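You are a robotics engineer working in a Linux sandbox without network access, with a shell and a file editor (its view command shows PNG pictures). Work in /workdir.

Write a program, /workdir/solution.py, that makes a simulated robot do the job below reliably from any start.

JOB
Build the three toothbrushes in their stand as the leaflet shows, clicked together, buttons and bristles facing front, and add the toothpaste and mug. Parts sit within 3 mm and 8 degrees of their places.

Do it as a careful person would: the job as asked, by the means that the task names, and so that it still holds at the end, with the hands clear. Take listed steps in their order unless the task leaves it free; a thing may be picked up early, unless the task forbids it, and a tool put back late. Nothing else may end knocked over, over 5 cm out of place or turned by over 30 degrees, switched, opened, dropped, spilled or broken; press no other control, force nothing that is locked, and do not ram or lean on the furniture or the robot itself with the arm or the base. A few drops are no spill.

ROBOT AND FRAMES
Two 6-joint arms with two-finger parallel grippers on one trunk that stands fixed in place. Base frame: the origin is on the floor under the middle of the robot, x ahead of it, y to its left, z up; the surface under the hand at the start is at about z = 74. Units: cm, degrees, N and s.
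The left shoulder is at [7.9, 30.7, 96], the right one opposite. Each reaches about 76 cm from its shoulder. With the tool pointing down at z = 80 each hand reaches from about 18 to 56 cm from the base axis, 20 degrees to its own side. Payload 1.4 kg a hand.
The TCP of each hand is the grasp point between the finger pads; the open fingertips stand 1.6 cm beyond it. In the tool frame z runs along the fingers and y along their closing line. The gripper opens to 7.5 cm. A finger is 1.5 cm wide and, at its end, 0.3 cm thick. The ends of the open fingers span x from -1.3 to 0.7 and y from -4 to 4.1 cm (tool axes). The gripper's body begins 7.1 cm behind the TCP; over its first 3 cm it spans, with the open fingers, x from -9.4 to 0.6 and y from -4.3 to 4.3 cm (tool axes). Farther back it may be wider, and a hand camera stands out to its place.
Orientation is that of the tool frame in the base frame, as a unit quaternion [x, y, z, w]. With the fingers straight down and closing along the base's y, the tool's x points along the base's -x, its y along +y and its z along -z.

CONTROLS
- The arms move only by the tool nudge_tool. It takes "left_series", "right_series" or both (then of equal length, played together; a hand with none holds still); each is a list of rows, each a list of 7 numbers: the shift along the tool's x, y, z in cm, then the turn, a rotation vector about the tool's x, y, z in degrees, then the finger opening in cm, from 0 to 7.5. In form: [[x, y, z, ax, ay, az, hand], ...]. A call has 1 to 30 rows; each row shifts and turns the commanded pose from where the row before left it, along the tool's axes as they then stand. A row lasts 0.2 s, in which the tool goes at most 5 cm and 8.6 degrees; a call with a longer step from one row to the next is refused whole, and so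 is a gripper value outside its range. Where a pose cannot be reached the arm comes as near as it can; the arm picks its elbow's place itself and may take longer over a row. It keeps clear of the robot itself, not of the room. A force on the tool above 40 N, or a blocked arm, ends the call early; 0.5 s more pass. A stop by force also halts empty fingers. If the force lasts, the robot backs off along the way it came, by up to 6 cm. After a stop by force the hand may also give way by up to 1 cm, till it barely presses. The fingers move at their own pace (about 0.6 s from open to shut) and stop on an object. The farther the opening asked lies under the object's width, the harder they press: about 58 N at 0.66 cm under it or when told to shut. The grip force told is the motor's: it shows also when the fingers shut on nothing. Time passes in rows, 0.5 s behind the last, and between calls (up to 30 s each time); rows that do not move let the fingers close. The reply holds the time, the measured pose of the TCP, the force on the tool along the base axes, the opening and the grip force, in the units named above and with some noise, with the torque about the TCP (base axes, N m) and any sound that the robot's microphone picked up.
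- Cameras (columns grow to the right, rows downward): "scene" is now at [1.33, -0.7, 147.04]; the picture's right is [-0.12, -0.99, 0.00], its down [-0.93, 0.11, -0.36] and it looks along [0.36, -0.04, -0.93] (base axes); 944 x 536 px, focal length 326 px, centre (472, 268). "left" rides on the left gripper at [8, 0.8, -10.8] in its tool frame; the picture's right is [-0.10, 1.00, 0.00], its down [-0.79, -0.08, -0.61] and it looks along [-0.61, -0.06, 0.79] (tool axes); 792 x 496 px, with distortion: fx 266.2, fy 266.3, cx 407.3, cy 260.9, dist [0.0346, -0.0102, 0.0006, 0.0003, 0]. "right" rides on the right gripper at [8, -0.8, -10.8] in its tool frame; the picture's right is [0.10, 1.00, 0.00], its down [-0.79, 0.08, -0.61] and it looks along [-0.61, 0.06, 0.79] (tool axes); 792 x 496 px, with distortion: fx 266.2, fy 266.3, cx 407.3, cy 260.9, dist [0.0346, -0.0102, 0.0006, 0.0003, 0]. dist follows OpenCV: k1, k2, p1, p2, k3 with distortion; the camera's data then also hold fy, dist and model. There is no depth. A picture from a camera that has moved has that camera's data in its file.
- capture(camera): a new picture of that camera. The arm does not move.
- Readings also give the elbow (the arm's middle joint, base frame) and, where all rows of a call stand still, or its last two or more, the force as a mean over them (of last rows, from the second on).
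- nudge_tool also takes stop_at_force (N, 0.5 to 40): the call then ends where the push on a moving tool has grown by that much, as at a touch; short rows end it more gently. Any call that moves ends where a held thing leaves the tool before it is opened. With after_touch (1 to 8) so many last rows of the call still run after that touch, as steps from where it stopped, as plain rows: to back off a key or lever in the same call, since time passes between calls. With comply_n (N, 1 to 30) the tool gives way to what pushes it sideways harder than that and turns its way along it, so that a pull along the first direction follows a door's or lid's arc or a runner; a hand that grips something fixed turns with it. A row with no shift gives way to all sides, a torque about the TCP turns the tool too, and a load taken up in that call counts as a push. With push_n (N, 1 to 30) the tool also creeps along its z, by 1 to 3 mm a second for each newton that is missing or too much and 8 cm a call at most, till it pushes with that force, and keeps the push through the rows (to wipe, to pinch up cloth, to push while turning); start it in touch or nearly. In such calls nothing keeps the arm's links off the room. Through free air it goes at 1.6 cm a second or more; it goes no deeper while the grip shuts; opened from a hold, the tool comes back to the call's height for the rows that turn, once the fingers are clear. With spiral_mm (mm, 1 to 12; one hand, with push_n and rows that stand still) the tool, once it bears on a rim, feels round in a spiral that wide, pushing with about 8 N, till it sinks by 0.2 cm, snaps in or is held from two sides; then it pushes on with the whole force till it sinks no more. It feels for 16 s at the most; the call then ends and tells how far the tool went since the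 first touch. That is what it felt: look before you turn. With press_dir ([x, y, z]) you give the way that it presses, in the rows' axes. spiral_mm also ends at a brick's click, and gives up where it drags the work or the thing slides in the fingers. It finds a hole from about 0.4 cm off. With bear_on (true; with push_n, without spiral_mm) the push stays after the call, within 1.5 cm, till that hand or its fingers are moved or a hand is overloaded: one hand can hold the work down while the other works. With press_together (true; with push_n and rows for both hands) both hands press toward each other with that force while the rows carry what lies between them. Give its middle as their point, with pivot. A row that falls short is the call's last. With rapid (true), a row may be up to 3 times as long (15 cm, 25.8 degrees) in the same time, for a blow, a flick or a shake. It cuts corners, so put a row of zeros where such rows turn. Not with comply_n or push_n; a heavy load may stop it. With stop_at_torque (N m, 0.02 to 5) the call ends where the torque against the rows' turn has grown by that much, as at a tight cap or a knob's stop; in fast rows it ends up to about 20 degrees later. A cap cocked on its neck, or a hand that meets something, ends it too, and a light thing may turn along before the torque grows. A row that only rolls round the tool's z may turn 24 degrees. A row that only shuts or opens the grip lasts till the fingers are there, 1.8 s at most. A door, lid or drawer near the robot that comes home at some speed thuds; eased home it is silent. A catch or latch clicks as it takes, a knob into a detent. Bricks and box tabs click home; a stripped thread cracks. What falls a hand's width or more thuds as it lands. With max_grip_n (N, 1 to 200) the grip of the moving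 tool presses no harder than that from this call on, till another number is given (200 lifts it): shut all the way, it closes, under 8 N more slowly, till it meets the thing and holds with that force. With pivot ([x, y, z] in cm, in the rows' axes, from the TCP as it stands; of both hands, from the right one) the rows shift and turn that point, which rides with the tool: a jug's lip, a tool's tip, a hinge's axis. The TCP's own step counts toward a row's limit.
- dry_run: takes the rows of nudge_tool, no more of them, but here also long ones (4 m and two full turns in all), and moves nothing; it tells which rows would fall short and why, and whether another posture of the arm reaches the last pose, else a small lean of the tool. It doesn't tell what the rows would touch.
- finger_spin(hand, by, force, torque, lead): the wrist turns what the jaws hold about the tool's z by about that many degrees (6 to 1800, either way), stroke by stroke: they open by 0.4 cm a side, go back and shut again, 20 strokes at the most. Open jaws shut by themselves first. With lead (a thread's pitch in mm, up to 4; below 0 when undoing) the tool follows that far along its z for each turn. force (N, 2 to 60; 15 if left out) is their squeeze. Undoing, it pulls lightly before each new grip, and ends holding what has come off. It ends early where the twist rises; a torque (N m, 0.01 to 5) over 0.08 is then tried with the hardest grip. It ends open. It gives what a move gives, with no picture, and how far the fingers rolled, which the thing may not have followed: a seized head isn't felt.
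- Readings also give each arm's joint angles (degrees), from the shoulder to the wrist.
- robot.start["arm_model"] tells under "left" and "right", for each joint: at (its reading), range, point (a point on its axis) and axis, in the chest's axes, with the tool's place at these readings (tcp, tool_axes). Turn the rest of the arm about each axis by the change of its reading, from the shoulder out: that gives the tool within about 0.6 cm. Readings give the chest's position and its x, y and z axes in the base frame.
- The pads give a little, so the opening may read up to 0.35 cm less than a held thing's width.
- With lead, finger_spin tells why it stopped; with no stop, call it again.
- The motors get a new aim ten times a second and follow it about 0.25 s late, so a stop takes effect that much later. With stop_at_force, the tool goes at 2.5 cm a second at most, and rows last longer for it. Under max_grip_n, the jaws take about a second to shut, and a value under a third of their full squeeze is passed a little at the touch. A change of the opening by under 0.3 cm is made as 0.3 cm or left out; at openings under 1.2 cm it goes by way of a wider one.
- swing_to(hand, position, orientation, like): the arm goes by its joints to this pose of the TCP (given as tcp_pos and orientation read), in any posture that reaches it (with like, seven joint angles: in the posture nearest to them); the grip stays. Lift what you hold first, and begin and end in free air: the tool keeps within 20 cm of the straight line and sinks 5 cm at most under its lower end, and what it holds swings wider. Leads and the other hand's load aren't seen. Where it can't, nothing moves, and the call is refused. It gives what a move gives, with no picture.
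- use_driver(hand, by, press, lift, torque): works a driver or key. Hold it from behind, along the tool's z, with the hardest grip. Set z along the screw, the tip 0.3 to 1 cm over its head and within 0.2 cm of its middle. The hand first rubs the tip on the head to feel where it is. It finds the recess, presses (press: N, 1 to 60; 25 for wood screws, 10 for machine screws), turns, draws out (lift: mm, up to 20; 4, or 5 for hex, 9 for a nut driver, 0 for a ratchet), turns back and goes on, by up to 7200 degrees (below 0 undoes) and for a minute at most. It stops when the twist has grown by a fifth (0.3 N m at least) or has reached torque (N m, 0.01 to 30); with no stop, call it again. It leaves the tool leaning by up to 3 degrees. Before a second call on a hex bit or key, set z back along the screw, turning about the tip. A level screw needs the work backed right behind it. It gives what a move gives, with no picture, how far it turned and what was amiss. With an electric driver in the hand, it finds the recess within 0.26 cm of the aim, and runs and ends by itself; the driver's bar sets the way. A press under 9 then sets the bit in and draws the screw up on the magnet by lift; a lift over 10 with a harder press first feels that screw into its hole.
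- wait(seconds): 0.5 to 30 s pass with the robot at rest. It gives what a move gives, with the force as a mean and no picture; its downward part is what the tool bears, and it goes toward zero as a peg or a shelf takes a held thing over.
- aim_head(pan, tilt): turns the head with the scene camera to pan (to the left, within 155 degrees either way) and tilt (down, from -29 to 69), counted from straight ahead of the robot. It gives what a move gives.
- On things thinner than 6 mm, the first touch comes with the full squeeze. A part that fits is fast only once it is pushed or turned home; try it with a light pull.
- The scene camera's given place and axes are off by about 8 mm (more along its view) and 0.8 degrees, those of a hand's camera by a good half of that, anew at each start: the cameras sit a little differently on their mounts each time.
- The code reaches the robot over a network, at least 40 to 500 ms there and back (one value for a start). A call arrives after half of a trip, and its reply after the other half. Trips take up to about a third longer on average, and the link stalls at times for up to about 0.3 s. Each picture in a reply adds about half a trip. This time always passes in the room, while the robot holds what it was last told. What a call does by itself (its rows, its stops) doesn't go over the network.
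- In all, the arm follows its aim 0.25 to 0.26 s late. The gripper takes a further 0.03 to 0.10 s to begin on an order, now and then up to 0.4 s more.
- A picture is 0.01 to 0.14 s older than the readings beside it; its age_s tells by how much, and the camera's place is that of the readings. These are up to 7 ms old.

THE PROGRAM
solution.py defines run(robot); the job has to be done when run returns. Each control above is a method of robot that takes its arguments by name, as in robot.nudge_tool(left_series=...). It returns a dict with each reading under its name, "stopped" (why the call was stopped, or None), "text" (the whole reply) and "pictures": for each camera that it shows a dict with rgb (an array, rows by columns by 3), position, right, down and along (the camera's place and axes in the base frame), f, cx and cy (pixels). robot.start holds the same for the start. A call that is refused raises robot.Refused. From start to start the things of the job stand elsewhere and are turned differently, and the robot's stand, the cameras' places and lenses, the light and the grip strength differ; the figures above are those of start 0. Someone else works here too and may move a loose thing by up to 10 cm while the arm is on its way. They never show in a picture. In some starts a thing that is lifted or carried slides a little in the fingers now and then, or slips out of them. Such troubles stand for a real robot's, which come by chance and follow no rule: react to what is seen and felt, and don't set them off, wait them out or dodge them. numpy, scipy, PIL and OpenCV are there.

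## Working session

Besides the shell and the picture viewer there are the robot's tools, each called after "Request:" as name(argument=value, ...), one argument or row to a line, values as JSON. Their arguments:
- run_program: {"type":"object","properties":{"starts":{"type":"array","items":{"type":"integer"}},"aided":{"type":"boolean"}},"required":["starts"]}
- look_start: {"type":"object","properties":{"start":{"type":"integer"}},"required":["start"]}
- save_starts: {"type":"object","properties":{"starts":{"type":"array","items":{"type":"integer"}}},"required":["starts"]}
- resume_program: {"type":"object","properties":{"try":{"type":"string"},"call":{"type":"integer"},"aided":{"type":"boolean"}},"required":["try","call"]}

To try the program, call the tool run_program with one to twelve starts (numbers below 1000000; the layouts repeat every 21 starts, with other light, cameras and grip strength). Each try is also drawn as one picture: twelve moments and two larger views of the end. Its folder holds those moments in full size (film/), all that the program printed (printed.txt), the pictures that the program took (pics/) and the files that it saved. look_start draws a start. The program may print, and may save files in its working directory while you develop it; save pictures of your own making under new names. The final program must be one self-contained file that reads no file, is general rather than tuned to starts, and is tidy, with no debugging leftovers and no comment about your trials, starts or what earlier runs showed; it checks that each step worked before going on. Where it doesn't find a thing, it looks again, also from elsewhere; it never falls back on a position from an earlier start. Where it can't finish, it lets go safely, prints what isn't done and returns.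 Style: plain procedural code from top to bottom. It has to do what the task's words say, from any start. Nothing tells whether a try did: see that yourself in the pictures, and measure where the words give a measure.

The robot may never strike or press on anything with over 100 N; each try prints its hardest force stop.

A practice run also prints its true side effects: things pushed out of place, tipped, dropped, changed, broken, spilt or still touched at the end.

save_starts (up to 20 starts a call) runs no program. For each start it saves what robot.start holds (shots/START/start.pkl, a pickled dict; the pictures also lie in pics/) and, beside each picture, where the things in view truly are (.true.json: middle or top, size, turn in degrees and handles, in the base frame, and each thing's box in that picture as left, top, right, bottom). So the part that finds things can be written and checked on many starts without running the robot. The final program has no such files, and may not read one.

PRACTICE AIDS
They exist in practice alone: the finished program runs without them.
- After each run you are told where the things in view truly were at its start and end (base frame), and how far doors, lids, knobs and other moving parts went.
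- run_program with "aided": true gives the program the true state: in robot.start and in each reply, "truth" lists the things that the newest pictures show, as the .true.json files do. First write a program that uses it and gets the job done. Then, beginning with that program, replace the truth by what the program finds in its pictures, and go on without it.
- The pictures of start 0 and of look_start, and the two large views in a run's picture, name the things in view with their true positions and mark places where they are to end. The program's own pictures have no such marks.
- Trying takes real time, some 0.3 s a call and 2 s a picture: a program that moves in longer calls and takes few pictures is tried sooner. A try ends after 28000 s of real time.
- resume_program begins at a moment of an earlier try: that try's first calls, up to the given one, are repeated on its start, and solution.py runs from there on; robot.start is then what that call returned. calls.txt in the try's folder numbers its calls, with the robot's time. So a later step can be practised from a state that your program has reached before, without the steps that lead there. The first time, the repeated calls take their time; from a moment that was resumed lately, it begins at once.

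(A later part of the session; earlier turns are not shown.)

```bash
cd /workdir/dev; cat src/00_head.py src/10_geometry.py src/20_shapes.py src/40_arm.py
```

```text
"""Builds three toothbrushes in their stand and adds the toothpaste and the mug.

Units are cm, degrees and N. Poses are 4 x 4 matrices; a thing's own frame has its origin in
the middle of its foot, z up along its axis and its front toward -y.
"""
import cv2
import numpy as np
from numpy.linalg import inv, norm
from scipy.ndimage import minimum_filter1d
from scipy.optimize import least_squares
from scipy.sparse.csgraph import dijkstra
from scipy.spatial import ConvexHull
from scipy.spatial.transform import Rotation

TABLE = 74.0

# The robot's body: the trunk's radius and two corners of the shelf that carries the arms.
TRUNK_RADIUS, SHELF = 11.0, np.array([[-50, -42.3, 0], [17.6, 42.3, 85.4]])

# The arms.
SIDE = {"left": 1, "right": -1}
ARM_BASE = {"left": np.array([6.0, 30, 96]), "right": np.array([6.0, -30, 96])}
UPPER_ARM, UPPER_ARM_RADIUS, FOREARM, WRIST_LINK = 26.4, 6.5, np.array([24.5, 0, 6]), 7.4
WRIST_CENTRE = np.array([-4.4, 0, -16.63])
FINGERS_DOWN = np.diag([-1.0, 1, -1, 1])
JOINT_RANGE = np.array([[-110, -60, 22, -88, -88, -118], [110, 118, 155, 88, 88, 118]])
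STIFFNESS = np.radians([75, 75, 75, 10, 10, 10])
FRICTION = np.array([0.15, 0.35, -0.3, 0.2, 0.2, 0.2])
MODEL_SPREAD = np.repeat([3.5, 3.5, 1.0, 1.0, 0.5, 0.5], 3)
PARKED = {"left": np.array([60.0, 0, 95, 80, 0, 0]), "right": np.array([-60.0, 0, 95, 80, 0, 0])}

# Colours: direction from grey in the plane of log(red / green) and log(blue / green), how far
# the direction may stray, and the least distance from grey.
HUES = {"teal": (183, 17, 0.35), "blue": (157, 16, 0.22), "purple": (59, 28, 0.3),
        "green": (228, 24, 0.3), "yellow": (277, 10, 0.55), "orange": (300, 12, 0.78)}
WOOD_TINT = np.array([0.29, -0.31])
EDGE_BLUR = 0.3

# The stand and what goes into it.
BRUSH_HOLES = {"teal": (-13.5, 0.4), "purple": (-7.2, 0.4), "orange": (-0.9, 0.4)}
TUBE_HOLE, MUG_HOLE = (5.4, 0.4), (12.5, 0.0)
STAND_TOP, HOLE_FLOOR, BOARD_TOP = 2.8, 0.8, 0.77
PEG_ROWS, PEG_PITCH = {"motor": 3.5, "head": -3.5}, 6.5
PEG_SIZES = {"motor": (0, 0, 1.65, 0.9), "head": (0, 0, 2.6, 0.25)}
SLABS = ("stand", "board", "block")
TURN_PERIOD = {"motor": 360, "head": 360, "tube": 180}
MARK_HEIGHTS = {"motor": 4.2, "head": 6.8, "tube": 11.0}

# Each thing as a rounded box: half its length and width without the rounding, its height, the rounding.
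SIZES = {"stand": (17, 4.25, 2.8, 0), "board": (9.35, 5.92, 0.8, 0), "block": (7.5, 2, 1.8, 0),
         "sleeve": (0, 0, 4.8, 1.2), "battery": (0, 0, 4.9, 0.7), "motor": (0, 0, 10.4, 1.25),
         "head": (0, 0.3, 7.5, 0.7), "mug": (0, 0, 8.5, 2.8), "tube": (0.7, 0, 12.6, 1.6),
         "leaflet": (21.5, 0.2, 30, 0)}
LEAFLET_LEAN = 24

# For each part: the height of the grip over its foot, its width there and the grip's force; then
# the height of its foot over the table where it is clear of its seat, where it meets the seat's
# rim, where it has surely entered, where the hand lets go and where it is home.
HANDLING = ("grip", "width", "force", "hover", "rim", "entered", "release", "home")
PARTS = {"sleeve": (3.7, 2.4, 200, 3.6, 2.8, 2.5, 1.2, 0.8),
         "battery": (4.1, 1.4, 200, 6.35, 5.56, 5.2, 3.6, 1.2),
         "motor": (5.4, 2.45, 200, 6.7, 5.56, 5.28, 4.8, 4.8),
         "head": (3.15, 1.05, 200, 16.0, 15.2, 14.9, 13.25, 13.25),
         "mug": (7.0, 5.6, 25, 3.6, 2.8, 2.3, 0.7, 0.8),
         "tube": (11.0, 1.3, 18, 3.6, 2.8, 2.1, 0.7, 0.8)}
GOES_ON = {"battery": "sleeve", "motor": "sleeve", "head": "motor"}
STEPS = (["sleeve"], ["battery"], ["motor"], ["head"], ["mug", "tube"])

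# Grips: the hand's pitch against a part's axis, and the heights at which a fallen part may be held.
PITCHES = (0, 10, 20, 30, 37, 44, 50, 54, 58, 62)
FALLEN_PITCHES = (52, 57, 62, 75, 90, 105, 120)
FALLEN_GRIPS = {"sleeve": (1.5, 2.5, 3.4), "battery": (1.5, 2.6, 3.6), "motor": (2, 3.5, 5, 6.5),
                "head": (1.2, 2.1, 3), "mug": (2.5, 4.5, 6.5), "tube": (1.5, 4, 5.5)}
LIFT, RELAY_COST, TUBE_SQUEEZE = 3.0, 5, 0.89

# How far a part may have slid down and swung in the fingers, and the spread around each guess.
SLIPS = [(0, 0), (0.7, 0), (1.4, 0), (2.1, 0), (0, 8), (0, -8), (0, 16), (0, -16), (0, 24), (0, -24)]
SLIP_SPREAD = (0.15, 0.15, 0.35, 3, 3, 1)

# Where a part is tried over its seat, round by round (along the hand's heading and across it),
# and the pushes that follow each other until it clicks.
FEELS = 0.17 * np.array([[(0, 0), (-1, 0), (1, 0), (-0.3, 0.9), (-0.3, -0.9)],
                         [(0, 0), (-2, 0), (2, 0), (-1.3, 1), (-1.3, -1)],
                         [(-0.5, 0), (-3, 0), (0.7, 1.1), (0.7, -1.1), (-2.3, 0)]]) - [0.09, 0]
TUBE_FEELS = 0.15 * np.array([(0.3, 0), (0, 0), (0.7, 0), (-0.7, 0), (0, 1), (0, -1), (1.7, 0), (-1.7, 0)])[:, None]
PUSHES = (25, 33, 42, 50)

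# A brush head that sinks this far under a light push is beside its shaft; other parts are well in.
DEEP = 1.35

# A part is given up after so many steps of work on it, or so many that led nowhere.
MOST_TRIES, MOST_STALLS = 30, 4
# ---------------------------------------------------------------- poses

def spin(axis, degrees):
    """Turns about the x, y or z axis (0, 1, 2) as 4 x 4 matrices."""
    angle = np.radians(degrees)
    i, j = (axis + 1) % 3, (axis + 2) % 3
    pose = np.zeros(np.shape(angle) + (4, 4)) + np.eye(4)
    pose[..., i, i] = pose[..., j, j] = np.cos(angle)
    pose[..., j, i] = np.sin(angle)
    pose[..., i, j] = -np.sin(angle)
    return pose


def shift(offset):
    offset = np.asarray(offset, float)
    pose = np.zeros(offset.shape[:-1] + (4, 4)) + np.eye(4)
    pose[..., :3, 3] = offset
    return pose


def motion(step):
    """The pose of a shift (cm) followed by a rotation vector (degrees)."""
    pose = shift(step[:3])
    pose[:3, :3] = cv2.Rodrigues(np.radians(np.asarray(step[3:], float)))[0]
    return pose


def step_between(start, end):
    """The shift and rotation vector, in the axes of start, that lead to end."""
    pose = inv(start) @ end
    return np.concatenate([pose[..., :3, 3], Rotation.from_matrix(pose[..., :3, :3]).as_rotvec(degrees=True)], -1)


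def carry(pose, points):
    return np.asarray(points) @ np.swapaxes(pose[..., :3, :3], -1, -2) + pose[..., None, :3, 3]


def upright(place, yaw=0.0):
    return shift(place) @ spin(2, yaw)


def lifted(pose, height):
    return shift([0, 0, height]) @ pose


def yaw_of(pose):
    return np.degrees(np.arctan2(pose[1, 0], pose[0, 0]))


def tilt_of(pose):
    return np.degrees(np.arccos(np.clip(pose[2, 2], -1, 1)))


def wrap(degrees, period=360):
    return (degrees + period / 2) % period - period / 2


def unit(vectors):
    return vectors / (norm(vectors, axis=-1, keepdims=True) + 1e-12)


def slopes(function, at, size=1e-3):
    """A function's value and its Jacobian."""
    value = function(at)
    return value, np.stack([function(at + size * e) - value for e in np.eye(len(at))], -1) / size


# ---------------------------------------------------------------- the arms' geometry

def links(hand, joints):
    """Poses of the elbow, the wrist's first joint, the wrist's link at its centre and the tool."""
    q = np.moveaxis(np.asarray(joints, float), -1, 0)
    elbow = shift(ARM_BASE[hand]) @ spin(2, q[0]) @ shift([2, 0, 0]) @ spin(1, q[1]) @ shift([0, 0, UPPER_ARM])
    knuckle = elbow @ spin(1, q[2] - 90) @ shift(FOREARM)
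    wrist = knuckle @ spin(1, q[3] - 90) @ shift([0, 0, -WRIST_LINK])
    return elbow, knuckle, wrist, wrist @ spin(0, q[4]) @ spin(2, q[5]) @ FINGERS_DOWN @ shift(-WRIST_CENTRE)


def solve_joints(hand, tool):
    """The joint angles of tool poses; the elbow is straight where the arm is too short."""
    wrist = carry(tool, [WRIST_CENTRE])[..., 0, :] - ARM_BASE[hand]
    heading = np.degrees(np.arctan2(wrist[..., 1], wrist[..., 0]))
    local = spin(2, -heading) @ tool @ FINGERS_DOWN
    lean = np.arctan2(-local[..., 0, 2], local[..., 2, 2])
    sway = -np.degrees(np.arcsin(np.clip(local[..., 1, 2], -1, 1)))
    rolled = spin(0, -sway) @ spin(1, np.degrees(lean)) @ local
    out = np.hypot(wrist[..., 0], wrist[..., 1]) - 2 - WRIST_LINK * np.sin(lean)
    up = wrist[..., 2] + WRIST_LINK * np.cos(lean)
    fore = norm(FOREARM)
    cosine = (out ** 2 + up ** 2 - UPPER_ARM ** 2 - fore ** 2) / (2 * UPPER_ARM * fore)
    bend = np.arccos(np.clip(cosine, -1, 1))
    shoulder = np.degrees(np.arctan2(out, up) - np.arctan2(fore * np.sin(bend), UPPER_ARM + fore * np.cos(bend)))
    elbow = np.degrees(bend + np.arctan2(FOREARM[2], FOREARM[0]))
    return np.stack([heading, shoulder, elbow, 180 - np.degrees(lean) - shoulder - elbow, sway,
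                     np.degrees(np.arctan2(rolled[..., 1, 0], rolled[..., 0, 0]))], -1)


def joint_room(joints):
    """Degrees left to the nearest joint limit."""
    return np.minimum(joints - JOINT_RANGE[0], JOINT_RANGE[1] - joints).min(-1)


def hand_pose(place, yaw, pitch):
    """The tool at a place, heading along yaw, its fingers raised by pitch from straight down."""
    return shift(place) @ spin(2, yaw) @ spin(1, -np.asarray(pitch)) @ FINGERS_DOWN


def jacobian(hand, joints):
    """Shift (cm) and turn (degrees) of the tool along the base axes for a degree of each joint."""
    tool = links(hand, joints)[3]
    moved = links(hand, joints + 1e-3 * np.eye(6))[3]
    turns = Rotation.from_matrix(moved[:, :3, :3] @ tool[:3, :3].T).as_rotvec(degrees=True)
    return np.c_[moved[:, :3, 3] - tool[:3, 3], turns].T / 1e-3


def read_joints(hand, reply):
    """Joint angles from a reply, sharpened by the finer reading of the tool's pose."""
    told, side = reply[hand + "_joint angles"], SIDE[hand]
    joints = np.array([-side * told[0], told[1], told[3], told[4], side * (told[5] - 90), side * told[6]])
    tool = links(hand, joints)[3]
    turn = Rotation.from_quat(reply[hand + "_orientation"]) * Rotation.from_matrix(tool[:3, :3].T)
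    miss = np.r_[reply[hand + "_tcp_pos"] - tool[:3, 3], turn.as_rotvec(degrees=True)]
    weights = np.repeat([6.0, 0.9], 3)
    rows = jacobian(hand, joints) * weights[:, None]
    return joints + np.linalg.solve(rows.T @ rows + np.eye(6), rows.T @ (miss * weights))
# ---------------------------------------------------------------- shapes, as sets of convex solids

def solid(points, colour, traced=True):
    """The convex hull of points. The outline of a traced solid is looked for in pictures."""
    points = np.asarray(points, float)
    hull = ConvexHull(points)
    faces = hull.equations
    edges, sides = [], []
    for face, (corners, others) in enumerate(zip(hull.simplices, hull.neighbors)):
        for k, other in enumerate(others):
            if other > face and faces[face, :3] @ faces[other, :3] < 1 - 1e-9:
                edges.append(points[np.delete(corners, k)])
                sides.append(faces[[face, other]])
    middle = (points.min(0) + points.max(0)) / 2
    return dict(colour=colour, traced=traced, points=points[hull.vertices], planes=np.unique(faces.round(7), axis=0),
                edges=np.array(edges), sides=np.array(sides), middle=middle, size=norm(points - middle, axis=1).max())


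def lathe(profile, centre=(0, 0)):
    """Rings of points around a vertical axis, one for each (height, radius)."""
    angles = np.linspace(0, 2 * np.pi, 40, endpoint=False)
    return np.concatenate([np.c_[centre[0] + radius * np.cos(angles), centre[1] + radius * np.sin(angles),
                                 np.full(40, height)] for height, radius in profile])


def box(xs, ys, zs):
    return np.array([(x, y, z) for x in xs for y in ys for z in zs])


def hole(centre, radius, height):
    return solid(lathe([(height - 0.01, radius), (height + 0.01, radius)], centre), "shade")


def stand_shape():
    xs, ys = (-17, 17), (-4.25, 4.25)
    shape = [solid(box(xs, ys, (0, STAND_TOP - 0.02)), None, False),
             solid(box(xs, ys, (STAND_TOP - 0.02, STAND_TOP)), "white"),
             hole(TUBE_HOLE, 1.66, STAND_TOP), hole(MUG_HOLE, 2.86, STAND_TOP)]
    for colour, (x, y) in BRUSH_HOLES.items():
        shape.append(hole((x, y), 1.26, STAND_TOP))
        shape.append(solid(box((x - 1.4, x + 1.4), (-4.27, -2.19), (STAND_TOP - 0.01, STAND_TOP + 0.02)), colour))
        shape.append(solid(box((x - 1.4, x + 1.4), (-4.27, -4.2), (0.5, STAND_TOP)), colour, False))
    return shape


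def part_shape(kind, colour):
    if kind == "sleeve":
        return [solid(lathe([(0, 1.03), (0.17, 1.195), (4, 1.195)]), colour),
                solid(lathe([(4, 0.97), (4.76, 0.97)]), "white"), hole((0, 0), 0.745, 4.76)]
    if kind == "battery":
        return [solid(lathe([(0, 0.645), (0.05, 0.695), (3.85, 0.695)]), colour),
                solid(lathe([(3.85, 0.695), (4.86, 0.695)]), "white")]
    if kind == "motor":
        return [solid(lathe([(0, 1.24), (1.3, 1.25), (5.55, 1.215), (8.41, 0.875)]), colour),
                solid(lathe([(8.41, 0.245), (10.28, 0.245), (10.4, 0.14)]), "steel"),
                solid(box((-0.39, 0.39), (-1.32, -1.1), (3.32, 4.98)), "white")]
    if kind == "head":
        disc = carry(shift([0, 0, 6.8]) @ spin(0, 90), lathe([(-0.32, 0.68), (0.21, 0.68), (1.09, 0.605)]))
        return [solid(lathe([(0, 0.688), (2.1, 0.615), (4.4, 0.385)]), colour),
                solid(lathe([(4.4, 0.385), (6.25, 0.335)]), colour), solid(disc, "white")]
    if kind == "tube":
        sections = ((2.58, 1.52, 1.52), (6.15, 1.81, 1.35), (8.65, 2.09, 0.85), (11.15, 2.37, 0.34), (12.65, 2.4, 0.06))
        rings = [lathe([(height, 1)]) * [x, y, 1] for height, x, y in sections]
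        return [*(solid(np.r_[low, high], colour) for low, high in zip(rings, rings[1:])),
                solid(lathe([(0, 1.43), (0.17, 1.6), (2.5, 1.6), (2.58, 1.53)]), "white")]
    if kind == "mug":
        return [solid(lathe([(0, 2.55), (0.25, 2.8), (8.49, 2.8)]), colour), hole((0, 0), 2.58, 8.49)]
    x, y, height, _ = SIZES[kind]
    return [solid(box((-x, x), (-y, y), (0, height)), colour)]


def hand_shape(opening):
    """The fingers and the gripper's body in the tool frame."""
    shape = [solid(box((-9.4, 0.6), (-4.8, 4.8), (-12, -7.1)), "black", False)]
    joint = [(0.53, 0, -0.6), (0.53, 0.56, -0.6), (-2.5, 0, -0.6), (-2.5, 0.36, -0.6)]
    tip = np.r_[box((0.35, -0.79), (0, 0.31), (1.6,)), joint]
    root = np.r_[joint, [(0.7, 2.4, -4), (0.7, 2.7, -7.1), (0.7, 0.2, -7.1), (-9.4, 0.2, -7.1), (-9.4, 1.5, -7.1)]]
    for side in (1, -1):
        shape.append(solid((tip + [0, opening / 2, 0]) * [1, side, 1], "black"))
        shape.append(solid((root + [0, opening / 2, 0]) * [1, side, 1], "black", False))
    return shape


def shadow_shape(opening):
    """The gap between the fingers, where a held part is too dark to make out."""
    return [solid(np.concatenate([piece["points"] for piece in hand_shape(opening)[1:]]), None, False)]
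# ---------------------------------------------------------------- driving an arm

def new_arm(robot, hand):
    """An arm's state. Its model holds the errors of its six joints, its base and its tool."""
    joints = read_joints(hand, robot.start)
    mount = inv(links(hand, joints)[3]) @ camera_pose(robot.start["pictures"][hand])
    return dict(robot=robot, hand=hand, joints=joints, aim=joints, lag=np.zeros(6), opening=7.5, width=7.5,
                adrift=False, clicked=False, ready=False, leg=None, load=None, told_mount=mount, mount=mount,
                wood=None, sights=[], model=np.zeros(18), doubt=np.diag(MODEL_SPREAD ** 2))


def base_error(arm, model):
    return shift(ARM_BASE[arm["hand"]]) @ motion(model[6:12]) @ shift(-ARM_BASE[arm["hand"]])


def tool_at(arm, joints=None, model=None):
    """Where the tool truly is at these joint readings."""
    joints, model = arm["joints"] if joints is None else joints, arm["model"] if model is None else model
    return base_error(arm, model) @ links(arm["hand"], joints + model[:6])[3] @ motion(model[12:])


def joints_for(arm, tool):
    """The joint readings at which the tool truly has this pose."""
    model = arm["model"]
    return solve_joints(arm["hand"], inv(base_error(arm, model)) @ tool @ inv(motion(model[12:]))) - model[:6]


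def rows_through(hand, aims, rapid):
    """The tool's steps through sets of joint angles; a step that is too long for a row is halved."""
    poses = links(hand, aims)[3]
    steps = step_between(poses[:-1], poses[1:])
    sizes = np.maximum(norm(steps[:, :3], axis=1) / 4.9, norm(steps[:, 3:], axis=1) / 8.4) / (3 if rapid else 1)
    long = np.flatnonzero(sizes > 1)
    if len(long):
        return rows_through(hand, np.insert(aims, long + 1, (np.array(aims)[long] + np.array(aims)[long + 1]) / 2, 0), rapid)
    return steps


def play(arm, aims, opening=None, **options):
    """Commands a row for each set of joint angles and takes in the readings. Returns whether all rows ran."""
    hand = arm["hand"]
    arm["opening"] = arm["opening"] if opening is None else float(opening)
    rows = [[*step.tolist(), arm["opening"]] for step in rows_through(hand, [arm["aim"], *aims], "rapid" in options)]
    for first in range(0, len(rows), 30):
        reply = arm["robot"].nudge_tool(**{hand + "_series": rows[first:first + 30]}, **options)
        arm.update(joints=read_joints(hand, reply), aim=aims[-1], width=reply[hand + "_grip_width"])
        arm["clicked"] |= "snap" in reply["text"]
        if "left the tool" in reply["text"]:
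            arm["width"] = 0
        if reply["stopped"] or "out of reach" in reply["text"]:
            arm.update(aim=arm["joints"] + (0 if reply["stopped"] else arm["lag"]), adrift=True)
            return False
    return True


def anchor(arm):
    """Commands the pose that the arm has: after a stop or a pose out of reach, the command is no longer known."""
    hand, side, q = arm["hand"], SIDE[arm["hand"]], arm["joints"]
    tool = links(hand, q)[3]
    try:
        reply = arm["robot"].swing_to(hand=hand, position=tool[:3, 3].tolist(),
                                      orientation=Rotation.from_matrix(tool[:3, :3]).as_quat().tolist(),
                                      like=np.r_[-side * q[0], q[1], 0, q[2:4], 90 + side * q[4], side * q[5]].tolist())
    except arm["robot"].Refused:
        return
    arm.update(aim=q, joints=read_joints(hand, reply), lag=np.zeros(6), adrift=bool(reply["stopped"]))


def fill_in(hand, corners, strides):
    """Joint angles along straight lines through the corners, starting and stopping gently.

    The strides (cm a row) hold for all lines or are given line by line.
    """
    fine = np.concatenate([*np.linspace(corners[:-1], corners[1:], 20, endpoint=False, axis=1), corners[-1:]])
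    poses = links(hand, fine)[3]
    turns = Rotation.from_matrix(np.swapaxes(poses[:-1, :3, :3], 1, 2) @ poses[1:, :3, :3]).magnitude()
    lengths = np.maximum(norm(np.diff(poses[:, :3, 3], axis=0), axis=1), np.degrees(turns) / 1.7)
    marks = np.r_[0, np.cumsum(lengths / np.repeat(np.broadcast_to(strides, len(corners) - 1), 20) + 1e-9)]
    count = int(marks[-1]) + 4
    paces = np.minimum(np.minimum(np.arange(count) + 0.7, np.arange(count)[::-1] + 0.5), 2.5)
    stops = marks[-1] * np.cumsum(paces) / paces.sum()
    return np.stack([np.interp(stops, marks, column) for column in fine.T], -1)


def glide(arm, corners, strides=4.0, opening=None, settle=False):
    """Moves through joint readings. Returns whether it got to the last.

    Settling shakes the joints' friction out at the end, and so shows how far they lag behind the command.
    """
    aims = fill_in(arm["hand"], np.array([arm["aim"], *(np.array(corners) + arm["lag"])]), strides)
    far = abs(corners[-1] - arm["joints"]).max() > 12
    if settle:
        aims = np.r_[aims, aims[-1] + tremor(np.linspace(3, 0, 9))]
    arrived = play(arm, aims, opening)
    if settle and arrived:
        arm["lag"] = arm["lag"] + (1 if far else 0.5) * (arm["aim"] - arm["joints"] - arm["lag"])
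    return arrived


def tremor(sizes):
    """Joint steps to and fro, in multiples of the joints' friction."""
    return np.outer(sizes * (-1) ** np.arange(len(sizes)), FRICTION)


def set_fingers(arm, opening, force=200):
    return play(arm, [arm["aim"]] * 3, opening, max_grip_n=force)


def slide(arm, tools, stride=2.0, settle=True):
    """Moves the tool along straight lines through some poses."""
    poses = [start @ motion(share * step_between(start, end))
             for start, end in zip([tool_at(arm), *tools], tools) for share in (0, 0.25, 0.5, 0.75, 1)]
    return glide(arm, joints_for(arm, np.array(poses)), stride, None, settle)


def give(arm, force):
    """The joint angles by which the command has to lead for the tool to press down with a force."""
    return -force * jacobian(arm["hand"], arm["joints"] + arm["model"][:6])[2] * np.degrees(0.01) / STIFFNESS


def sink(arm, tool, force=0.0):
    """Lowers the tool to a pose near by and then presses down lightly, trembling so that nothing sticks."""
    drop = tool_at(arm)[2, 3] - tool[2, 3]
    heights = np.r_[np.linspace(drop, 0, 4 + int(abs(drop) / 0.3)), np.zeros(9)]
    forces = force * ramp(np.arange(len(heights))[::-1], 9, 6)
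    aims = joints_for(arm, shift(np.outer(heights, [0, 0, 1])) @ tool) + arm["lag"] + np.outer(forces, give(arm, 1))
    sizes = np.r_[np.full(len(heights) - 9, 1.5), 2, 3, 3.5, 3.5, 3.5, 3.5, 2.5, 1.3, 0]
    return play(arm, aims + tremor(sizes))
```

```bash
cd /workdir/dev; cat src/60_plan.py src/61_legs.py src/70_sight.py
```

```text
# ---------------------------------------------------------------- planning

def hand_balls(opening):
    """Balls (x, y, z, radius) that fill the hand and its camera, in the tool frame."""
    balls = []
    for z, back, thickness, count in ((1.3, -1.0, 0.6, 2), (0.4, -1.7, 0.6, 3), (-0.6, -2.5, 0.7, 3),
                                      (-1.8, -3.8, 1.2, 4), (-3.2, -5.2, 2.0, 4), (-4.7, -6.8, 2.5, 4),
                                      (-6.3, -8.5, 2.7, 5)):
        for share in np.linspace(0, 1, count):
            radius = max(thickness * (1 - 0.45 * share) / 2, 0.3)
            x = (0.55 - radius) * (1 - share) + (back + radius) * share
            balls += [(x, side * (opening / 2 + radius), z, radius) for side in (1, -1)]
    balls += [(x, y, -8.8, 1.9) for x in (-7.8, -5.5, -3.3, -1.0) for y in (-3.1, -1, 1, 3.1)]
    balls += [(-4.4, 0, z, 3.4) for z in (-12.5, -16, -19.5)]
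    return np.array(balls + [(8, 0, -10.9, 2.3), (5.5, 0, -12, 1.6), (3, 0, -12.8, 1.5), (0.5, 0, -13, 1.5)])


def load_balls(arm):
    thing, held = arm["load"]
    x, y, length, radius = SIZES[thing["kind"]]
    radius += max(x, y)
    heights = np.linspace(radius * 0.6, length - radius * 0.6, 7)
    return np.c_[carry(held, np.outer(heights, [0, 0, 1])), np.full(7, radius)]


def body_gap(arm, elbow, points):
    """How far points of a hand are from the shelf and from their own upper arm."""
    shoulder = ARM_BASE[arm["hand"]]
    along = unit(elbow[:, None, :3, 3] - shoulder)
    nearest = shoulder + along * np.clip(((points - shoulder) * along).sum(-1, keepdims=True), 0, UPPER_ARM)
    return np.minimum(norm(points - np.clip(points, *SHELF), axis=-1), norm(points - nearest, axis=-1) - UPPER_ARM_RADIUS)


def clearance(arm, joints, balls, things):
    """For each set of joint readings, how far each ball and the arm stay from the table, the robot and the things."""
    elbow, knuckle, wrist, tool = base_error(arm, arm["model"]) @ links(arm["hand"], joints + arm["model"][:6])
    limbs = [knuckle + share * (elbow - knuckle) for share in (0, 0.2, 0.4)] + [(knuckle + wrist) / 2]
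    hand = carry(tool @ motion(arm["model"][12:]), balls[:, :3])
    points = np.concatenate([hand, np.stack(limbs, 1)[..., :3, 3], carry(wrist, [[4, 0, 0], [7.2, 0, 0]])], axis=1)
    gaps = np.minimum(points[..., 2] - TABLE, norm(points[..., :2], axis=-1) - TRUNK_RADIUS)
    gaps[:, :len(balls)] = np.minimum(gaps[:, :len(balls)], body_gap(arm, elbow, hand))
    for thing in things:
        gaps = np.minimum(gaps, gap_to(thing, points))
    return gaps - np.r_[balls[:, 3], [4.5] * 4, [3.2] * 2]


def least_gap(world, arm, joints, opening):
    """For each set of joint readings, how near the arm, its hand and its load come to anything."""
    balls, things = hand_balls(max(opening, arm["width"])), others(world)
    if arm["load"]:
        balls, things = np.r_[balls, load_balls(arm)], others(world, arm["load"][0])
    return clearance(arm, joints, balls, things).min(1)


def way_points(arm, goal):
    """Joint readings that a way may pass through: over and beside its start, its middle and its goal."""
    anchors = np.linspace(arm["joints"], goal, 3)
    sideways = [(0, 0), *((5 * x, 5 * y) for x in (-1, 0, 1) for y in (-1, 0, 1) if x or y), (-12, 0), (0, 12), (0, -12)]
    offsets = [(*side, height) for side in sideways for height in (0, 3, 7, 12, 19)]
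    beside = joints_for(arm, shift(offsets)[:, None] @ tool_at(arm, anchors))
    raised = anchors + np.outer((8, 16, 28, 44), [0, -1, 0, 1, 0, 0])[:, None]
    return np.r_[beside[joint_room(beside) > 3], np.clip(raised, JOINT_RANGE[0] + 3, JOINT_RANGE[1] - 3).reshape(-1, 6)]


def danger(gaps, wanted):
    """What each cm of a way costs on top of its length, where it leaves less room than is wanted."""
    return 5 * np.maximum(1 - gaps / wanted, 0) ** 2 + 40 * np.maximum(0.8 - gaps, 0) ** 2


def route(world, arm, goal, opening, wanted):
    """A short way to a set of joint readings that keeps clear of everything and carries a load low.

    Returns joint readings along it and the gap at each. The legs between way points are first
    only estimated, and measured when they come to lie on the best way.
    """
    nodes = np.r_[[arm["joints"], goal], way_points(arm, goal)]
    gaps = least_gap(world, arm, nodes, opening)
    kept = (gaps > min(gaps[:2].min(), 1.5)) | (np.arange(len(nodes)) < 2)
    nodes, risks = nodes[kept], danger(gaps[kept], wanted)
    marks = carry(tool_at(arm, nodes), [[0, 0, 0], WRIST_CENTRE, arm["mount"][:3, 3]])
    lengths = norm(marks[:, None] - marks, axis=-1).max(-1)
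    heights = (marks[:, 0, 2] - TABLE) * bool(arm["load"]) / 50
    plain = 4 + lengths * (1 + heights[:, None] + heights)
    costs, legs = 1.15 * plain + 1.5 * (risks[:, None] + risks), {}
    while True:
        before, way = dijkstra(costs, indices=1, return_predecessors=True)[1], [0]
        while way[-1] != 1:
            way.append(before[way[-1]])
        unmeasured = [leg for leg in zip(way, way[1:]) if leg not in legs]
        if not unmeasured:
            return [np.concatenate(pieces) for pieces in zip(*(legs[leg] for leg in zip(way, way[1:])))]
        for start, end in unmeasured:
            joints = np.linspace(nodes[start], nodes[end], 3 + int(lengths[start, end] / 1.2))
            gaps = least_gap(world, arm, joints, opening)
            legs[start, end] = joints, gaps
            costs[end, start] = plain[start, end] + lengths[start, end] * danger(gaps, wanted).mean()
def standing_grips(thing):
    """The ways to hold a standing part, in its own frame.

    Each has the tool's pose, a pose clear of the part to come from, the part's width between the
    fingers, an opening and a cost. A flat hand holds with its very tips, and a brush head higher
    up, to keep off the table. Held by its edges, the tube swings too easily to be seated well.
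    """
    _, _, height, radius = SIZES[thing["kind"]]
    turns = {"tube": (0, 180, 90, -90), "head": (-90, 90)}.get(thing["kind"], range(-180, 180, 15))
    turn, pitch = np.reshape(np.meshgrid(turns, PITCHES), (2, -1))
    level = thing["grip"] + (thing["kind"] == "head") * 1.6 * ramp(pitch, 54, 62)
    tool = hand_pose(np.outer(level, [0, 0, 1]), turn, pitch) @ shift(np.outer(ramp(pitch, 44, 54), [0, 0, -0.9]))
    clear = np.where(pitch[:, None, None] < 50, lifted(tool, height - thing["grip"] + 2.8),
                     lifted(tool, 1.5) @ shift([0, 0, -radius - 3.5]))
    by_edges = (thing["kind"] == "tube") & (abs(turn) == 90)
    return dict(tool=tool, clear=clear, width=thing["width"] + 2.9 * by_edges, cost=2.0 * by_edges,
                opening=np.minimum(thing["width"] + 1.8 + 3.3 * by_edges, 7.3), seat_cost=10.0 * by_edges)


def underside(thing):
    """The direction in a fallen part's own frame, as a turn about its axis, that points down."""
    return np.degrees(np.arctan2(-thing["pose"][2, 1], -thing["pose"][2, 0]))


def fallen_grips(thing):
    """The ways to hold a part that lies on its side, with the fingertips just over what it lies on.

    The low pitches are the ones that can stand it up. A short part may also be held by its ends.
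    """
    _, _, length, radius = SIZES[thing["kind"]]
    choices = [(level, pitch, roll, spare) for level in FALLEN_GRIPS[thing["kind"]] for pitch in FALLEN_PITCHES
               for roll in (0, 180) for spare in (1, 2)]
    choices += [(length / 2, 90, roll, 1.6) for roll in (90, -90) if length < 5.5]
    level, pitch, roll, spare = np.transpose(choices)
    tool = hand_pose(np.outer(level, [0, 0, 1]), 0, pitch) @ spin(2, roll)
    tip_depth = 1.6 * tool[:, 0, 2] + np.maximum(0.35 * tool[:, 0, 0], -0.79 * tool[:, 0, 0])
    back = np.clip((tip_depth - radius + 0.25) / tool[:, 0, 2], 0, 1.5)
    tool = spin(2, underside(thing)) @ tool @ shift(np.outer(back, [0, 0, -1]))
    by_ends = abs(roll) == 90
    width = np.where(by_ends, length, 2 * radius - 0.2 * (thing["kind"] == "head"))
    return dict(tool=tool, clear=tool @ shift([0, 0, -radius - 4]), width=width, opening=np.minimum(width + spare, 7.3),
                cost=((level - 0.45 * length) / 3) ** 2 + 0.5 * (2 - spare) + 2.0 * by_ends)


def grip_costs(world, thing, poses, grips, rise, left_out=None):
    """How awkward it is to hold a part at poses and lift it, by (pose, arm, grip); infinite if impossible.

    What counts: nearness to things and to the joints' ends, a stretched arm, a view that another
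    part blocks, and likeness to a try that has failed.
    """
    if len(poses) > 100:
        return np.concatenate([grip_costs(world, thing, some, grips, rise) for some in np.array_split(poses, 16)])
    tools, things = poses[:, None] @ grips["tool"], others(world, thing, left_out)
    pitches = np.degrees(np.arcsin(np.clip(-tools[..., 2, 0], -1, 1)))
    feet, middles = poses[:, None, :3, 3] + [0, 0, 1], (tools + poses[:, None])[..., :3, 3] / 2
    costs = np.full((len(poses), len(world["arms"]), len(grips["tool"])), np.inf)
    for number, arm in enumerate(world["arms"]):
        joints, raised, clear = (joints_for(arm, some) for some in (tools, lifted(tools, rise), poses[:, None] @ grips["clear"]))
        room, elbow = joint_room(np.array([joints, raised, clear])).min(0), np.minimum(joints, raised)[..., 2]
        gaps = np.full(room.shape, -1.0)
        for opening in set(grips["opening"]):
            chosen, balls = (room > 3) & (grips["opening"] == opening), hand_balls(opening)
            each = np.minimum(clearance(arm, joints[chosen], balls, things),
                              clearance(arm, clear[chosen], balls, things) - 0.4)
            each[:, np.flatnonzero(balls[:, 2] > 0)] *= 2.5
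            gaps[chosen] = each.min(1)
        near, far = ((poses[:, None] @ grips[name] @ arm["mount"])[..., :3, 3] for name in ("tool", "clear"))
        rays = np.concatenate([np.linspace(eye, target, 7)[1:-1] for eye, target in ((near, middles), (near, feet), (far, middles))])
        sight = np.min([gap_to(other, rays).min(0) for other in things if other["kind"] in PARTS], 0, initial=1)
        cost = (3 * np.maximum(1.3 - gaps, 0) ** 2 + 3 * np.maximum(1 - room / 16, 0) ** 2 + 6 * ramp(sight, 1, -1) ** 2
                + 11 * ramp(elbow, 55, 27) ** 2 + ((pitches - 20) / 28) ** 2 + (joints[..., 4] / 70) ** 2
                + (joints[..., 5] / 130) ** 2)
        for hand, tool in thing["misses"]:
            unlike = (norm(((tools - tool) * [2, 2, 2, 0.25])[..., :3, :], axis=(-2, -1))) ** 2
            cost += 3 * np.exp(-unlike) * (hand == arm["hand"])
        costs[:, number] = np.where((gaps > 0.1) & arm["ready"], cost, np.inf)
    return costs


def free_spots(world, thing, on_side):
    """Poses in which a part can be set down on the table, well away from everything."""
    _, _, length, radius = SIZES[thing["kind"]]
    places = table_grid((26, 63), (-48, 49), 6.0).reshape(-1, 3)
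    gaps = np.min([gap_to(other, places + [0, 0, 0.5]) for other in others(world, thing)], axis=0)
    places = places[on_table(world, places, 6 + 4 * on_side) & (gaps > 3.5 + (length / 2 if on_side else radius))]
    if on_side:
        return (lying(thing, places[:, None], np.arange(0, 360, 15)) @ spin(2, -90 - underside(thing))).reshape(-1, 4, 4)
    return upright(places[:, None], np.arange(0, 360, 15)).reshape(-1, 4, 4)


def spot_costs(world, thing, spots, grips):
    """The costs of the grips at spots on the table, the nearer spots being better."""
    ways = norm(spots[:, :2, 3] - thing["pose"][:2, 3], axis=1)
    return grip_costs(world, thing, spots, grips, LIFT) + ways[:, None, None] / 60


def take_costs(world, thing, grips):
    base = base_of(world, thing) if at_seat(world, thing) else None
    return grip_costs(world, thing, thing["pose"][None], grips, LIFT, base)[0] + grips["cost"]


def seat_costs(world, thing, grips):
    """The turns that a part may have in its seat, and the costs of the grips there."""
    spins = spin(2, np.arange(0, 360, TURN_PERIOD.get(thing["kind"], 15)))
    goals = lifted(seat_of(world, thing), thing["release"] - thing["home"]) @ spins
    costs = grip_costs(world, thing, goals, grips, thing["hover"] + 0.8 - thing["release"], base_of(world, thing))
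    return spins, costs + grips["seat_cost"]


def cheapest(world, total, grips):
    """The leg with the least of costs given by (goal, arm, grip), or None."""
    if not np.isfinite(total).any():
        return None
    goal, arm, grip = np.unravel_index(total.argmin(), total.shape)
    return dict({name: values[grip] for name, values in grips.items()}, arm=world["arms"][arm], goal=goal, cost=total.min())


def plan_leg(world, thing):
    """The next carry of a part, or None if there is no way.

    A standing part goes to its seat and a fallen one to a spot where it can stand; where no single
    grip does that well, it is first set down somewhere else.
    """
    if fallen(thing):
        grips, goals = fallen_grips(thing), free_spots(world, thing, False)
        put = spot_costs(world, thing, goals, grips)
    else:
        grips = standing_grips(thing)
        goals, put = seat_costs(world, thing, grips)
    take, onward, direct = take_costs(world, thing, grips), put.min(0, initial=np.inf), len(goals)
    if (take + onward).min() > take.min() + onward.min() + RELAY_COST:
        spots = free_spots(world, thing, fallen(thing))
        rest = spot_costs(world, thing, spots, grips)
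        for _ in range(2):
            stay = (rest + onward + grips["cost"]).min((1, 2), keepdims=True) + RELAY_COST
            onward = np.minimum(onward, (rest + stay).min(0, initial=np.inf))
        goals, put = np.r_[goals, spots], np.r_[put, rest + stay]
    leg = cheapest(world, take + put, grips)
    return leg and dict(leg, to_seat=leg["goal"] < direct and not fallen(thing), goal=goals[leg["goal"]])


def plan_early_leg(world, thing):
    """A carry to a free spot for a part that the finished brushes would hem in, or None."""
    built = dict(world, things=[dict(other, pose=seat_of(world, other)) if "hole" in other else other
                                for other in world["things"]])
    grips = standing_grips(thing)
    take = take_costs(world, thing, grips)
    if take_costs(built, thing, grips).min() <= take.min() + RELAY_COST:
        return None
    spots, onward = free_spots(world, thing, False), seat_costs(built, thing, grips)[1].min(0) + grips["cost"]
    stay = (grip_costs(built, thing, spots, grips, LIFT) + onward).min((1, 2), keepdims=True)
    leg = cheapest(world, take + spot_costs(world, thing, spots, grips) + stay, grips)
    return leg and dict(leg, to_seat=False, goal=spots[leg["goal"]])


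def best_order(world, parts):
    """The cost and the order in which standing parts are least in each other's way."""
    options = [(np.inf if parts else 0, [])]
    for thing in parts:
        grips = standing_grips(thing)
        take, put = take_costs(world, thing, grips), seat_costs(world, thing, grips)[1]
        cost = min((take + put).min(), take.min() + put.min() + 1.5 * RELAY_COST, 100)
        pose, thing["pose"] = thing["pose"], seat_of(world, thing)
        later, order = best_order(world, [other for other in parts if other is not thing])
        thing["pose"] = pose
        options.append((cost + later, [thing, *order]))
    return min(options, key=lambda option: option[0])
# ---------------------------------------------------------------- the hands' cameras

def travel(world, arm, goal, opening=None, settle=False):
    """Moves to a set of joint readings, around whatever is in the way. Returns whether it got there.

    The arm slows down near things, and settles before it enters a narrow place. After a stop it
    tries a way with more room.
    """
    opening = arm["opening"] if opening is None else opening
    for wanted in (3.5, 6, 9):
        if arm["load"] and arm["width"] < 0.4:
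            break
        if arm["adrift"]:
            anchor(arm)
        way, gaps = route(world, arm, goal, opening, wanted)
        strides = np.clip(minimum_filter1d(gaps, 5), 1, 3 if arm["load"] else 4)
        halt = np.flatnonzero(gaps > 2.5).max(initial=0) * (gaps[-1] < 1.5)
        if halt and not glide(arm, way[:halt], strides[:halt], opening, True):
            continue
        if glide(arm, way[halt:], strides[halt:], opening, settle):
            return True
    return False


def make_room(world, working=None):
    """Parks the arms, but for one that is to work."""
    for arm in world["arms"]:
        if arm is not working and abs(arm["joints"] - PARKED[arm["hand"]]).max() > 4:
            travel(world, arm, PARKED[arm["hand"]])


def look(arm):
    """A picture of a hand's camera, placed by the arm's model."""
    picture = arm["robot"].capture(camera=arm["hand"])["pictures"][arm["hand"]]
    arm["joints"] = solve_joints(arm["hand"], camera_pose(picture) @ inv(arm["told_mount"]))
    view = make_view(picture, tool_at(arm) @ arm["mount"])
    view.update(hand=arm["hand"], wood=arm["wood"], tool=tool_at(arm), robot=[(tool_at(arm), hand_shape(arm["width"]))])
    return view


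def camera_spread(arm, joints):
    """How unsure the model leaves the camera's pose, along the camera's axes."""
    camera = tool_at(arm, joints) @ arm["mount"]
    rows = slopes(lambda model: step_between(camera, tool_at(arm, joints, model) @ arm["mount"]), arm["model"])[1]
    return np.sqrt(((rows @ arm["doubt"]) * rows).sum(-1))


def see_stand(world, arm, view):
    """Fits the stand to a hand's picture. Each good fit is kept for the arm's model."""
    stand = world["stand"]
    blockers = in_the_way(world, view, stand, world["block"], world["leaflet"])
    spread = 1.5 * camera_spread(arm, arm["joints"]) + np.repeat([0.3, 0.5], 3)
    search = spread[:2].max() + np.radians(spread[3:5].max()) * norm(stand["pose"][:3, 3] - view["pose"][:3, 3])
    best = dict(share=0)
    for depth, roll in ((0, 0), (0, 1), (0, -1), (1, 0), (-1, 0), (1, 1), (-1, -1), (1, -1), (-1, 1)):
        guess = view["pose"] @ motion(spread * [0, 0, depth, 0, 0, roll]) @ inv(view["pose"]) @ stand["pose"]
        seen = fit(view, stand["shape"], guess, spread, search, blockers, view["pose"])
        best = max(best, seen, key=lambda result: result["share"])
        if best["share"] > 0.72:
            break
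    if best["share"] < 0.5 or best["count"] < 40:
        return None
    scatter = inv(best["firm"] + np.diag(0.1 / spread ** 2)) + np.diag(np.repeat([0.06, 0.12], 3) ** 2)
    camera = stand["pose"] @ inv(best["pose"]) @ view["pose"]
    arm["sights"].append((arm["joints"], camera, np.linalg.cholesky(inv(scatter)).T))
    return best["pose"]


def refit_model(arm):
    """Fits the arm's errors to all the pictures of the stand that its camera has taken."""
    joints, cameras, weights = map(np.array, zip(*arm["sights"]))

    def misses(model):
        steps = step_between(cameras, tool_at(arm, joints, model) @ arm["mount"])
        return np.r_[np.einsum("nij,nj->ni", weights, steps).ravel(), model / MODEL_SPREAD]

    solution = least_squares(misses, arm["model"], loss="soft_l1", f_scale=2)
    arm["model"], arm["doubt"] = solution.x, inv(solution.jac.T @ solution.jac)


def refit_mount(arm, views):
    """Finds where the camera sits on the hand, from the fingers in its pictures."""
    for search in (1.3, 0):
        firm, pull = np.diag([6.0] * 3), 6.0 * (arm["mount"] - arm["told_mount"])[:3, 3]
        for view in views:
            seen = fit(dict(view, pose=arm["mount"]), view["robot"][0][1], np.eye(4), [1] * 3 + [0.001] * 3, search)
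            if seen["share"] > 0.7:
                firm, pull = firm + seen["firm"][:3, :3], pull + seen["firm"][:3, :3] @ seen["pose"][:3, 3]
        arm["mount"] = shift(-np.linalg.solve(firm, pull)) @ arm["mount"]


def outlooks(arm, target, points):
    """Joint readings, over the arm's part of the table, at which its camera has the points in view."""
    side = SIDE[arm["hand"]]
    heading, reach, height, turn, pitch = np.reshape(np.meshgrid(
        range(-60, 21, 16), (26, 34, 42, 50, 58), (88, 94, 100, 106), (-40, -20, 0, 20, 40), (0, 15, 30, 45)), (5, -1))
    angle = np.radians(side * heading)
    places = np.c_[ARM_BASE[arm["hand"]][:2] + reach[:, None] * np.c_[np.cos(angle), np.sin(angle)], height]
    tools = hand_pose(places, np.degrees(np.arctan2(*(target[:2] - places[:, :2]).T[::-1])) + turn, pitch)
    local = carry(inv(tools @ arm["mount"]), points)
    across, down = np.moveaxis(local[..., :2] / np.maximum(local[..., 2:], 0.01), -1, 0)
    in_view = (abs(across) < 1.2) & (down > -0.8) & (down < -0.05 + 0.3 * np.maximum(abs(across) - 0.3, 0))
    joints = joints_for(arm, tools)
    chosen = (joint_room(joints) > 12) & (abs(joints[:, 0]) < 62) & (in_view.mean(1) > 0.75)
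    return joints[chosen], norm(local[chosen], axis=-1).mean(1)


def calibrate(world, arm):
    """Looks at the stand from several sides, to learn where this arm's hand and camera truly are."""
    stand, views, woods = world["stand"]["pose"], [], []
    points = carry(stand, box(np.linspace(-16, 16, 5), (-4, 4), (STAND_TOP,)))
    for number in range(12):
        joints, distances = outlooks(arm, stand[:3, 3], points)
        spread = camera_spread(arm, joints)
        doubt = norm(spread * np.repeat([1, 0.25], 3), axis=1)
        spare = clearance(arm, joints, hand_balls(7.5), others(world)).min(1) - 2.5 - 1.5 * doubt
        worth = np.log(doubt) - distances / (50 if arm["sights"] else 10) + 3 * np.minimum(spare, 0)
        for view in views:
            worth -= np.exp(-(norm(joints - view["joints"], axis=1) / 25) ** 2)
        travel(world, arm, joints[worth.argmax()], (5.5, 2.5)[number % 2])
        view = look(arm)
        woods.append(wood_colour(view))
        view["joints"], view["wood"] = arm["joints"], np.nanmedian(woods, axis=0)
        arm["wood"] = view["wood"]
        views.append(view)
        if see_stand(world, arm, view) is not None:
            refit_model(arm)
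        if len(arm["sights"]) >= 7:
            break
    if len(arm["sights"]) >= 4:
        refit_mount(arm, views)
        refit_model(arm)
        arm["ready"] = True
```

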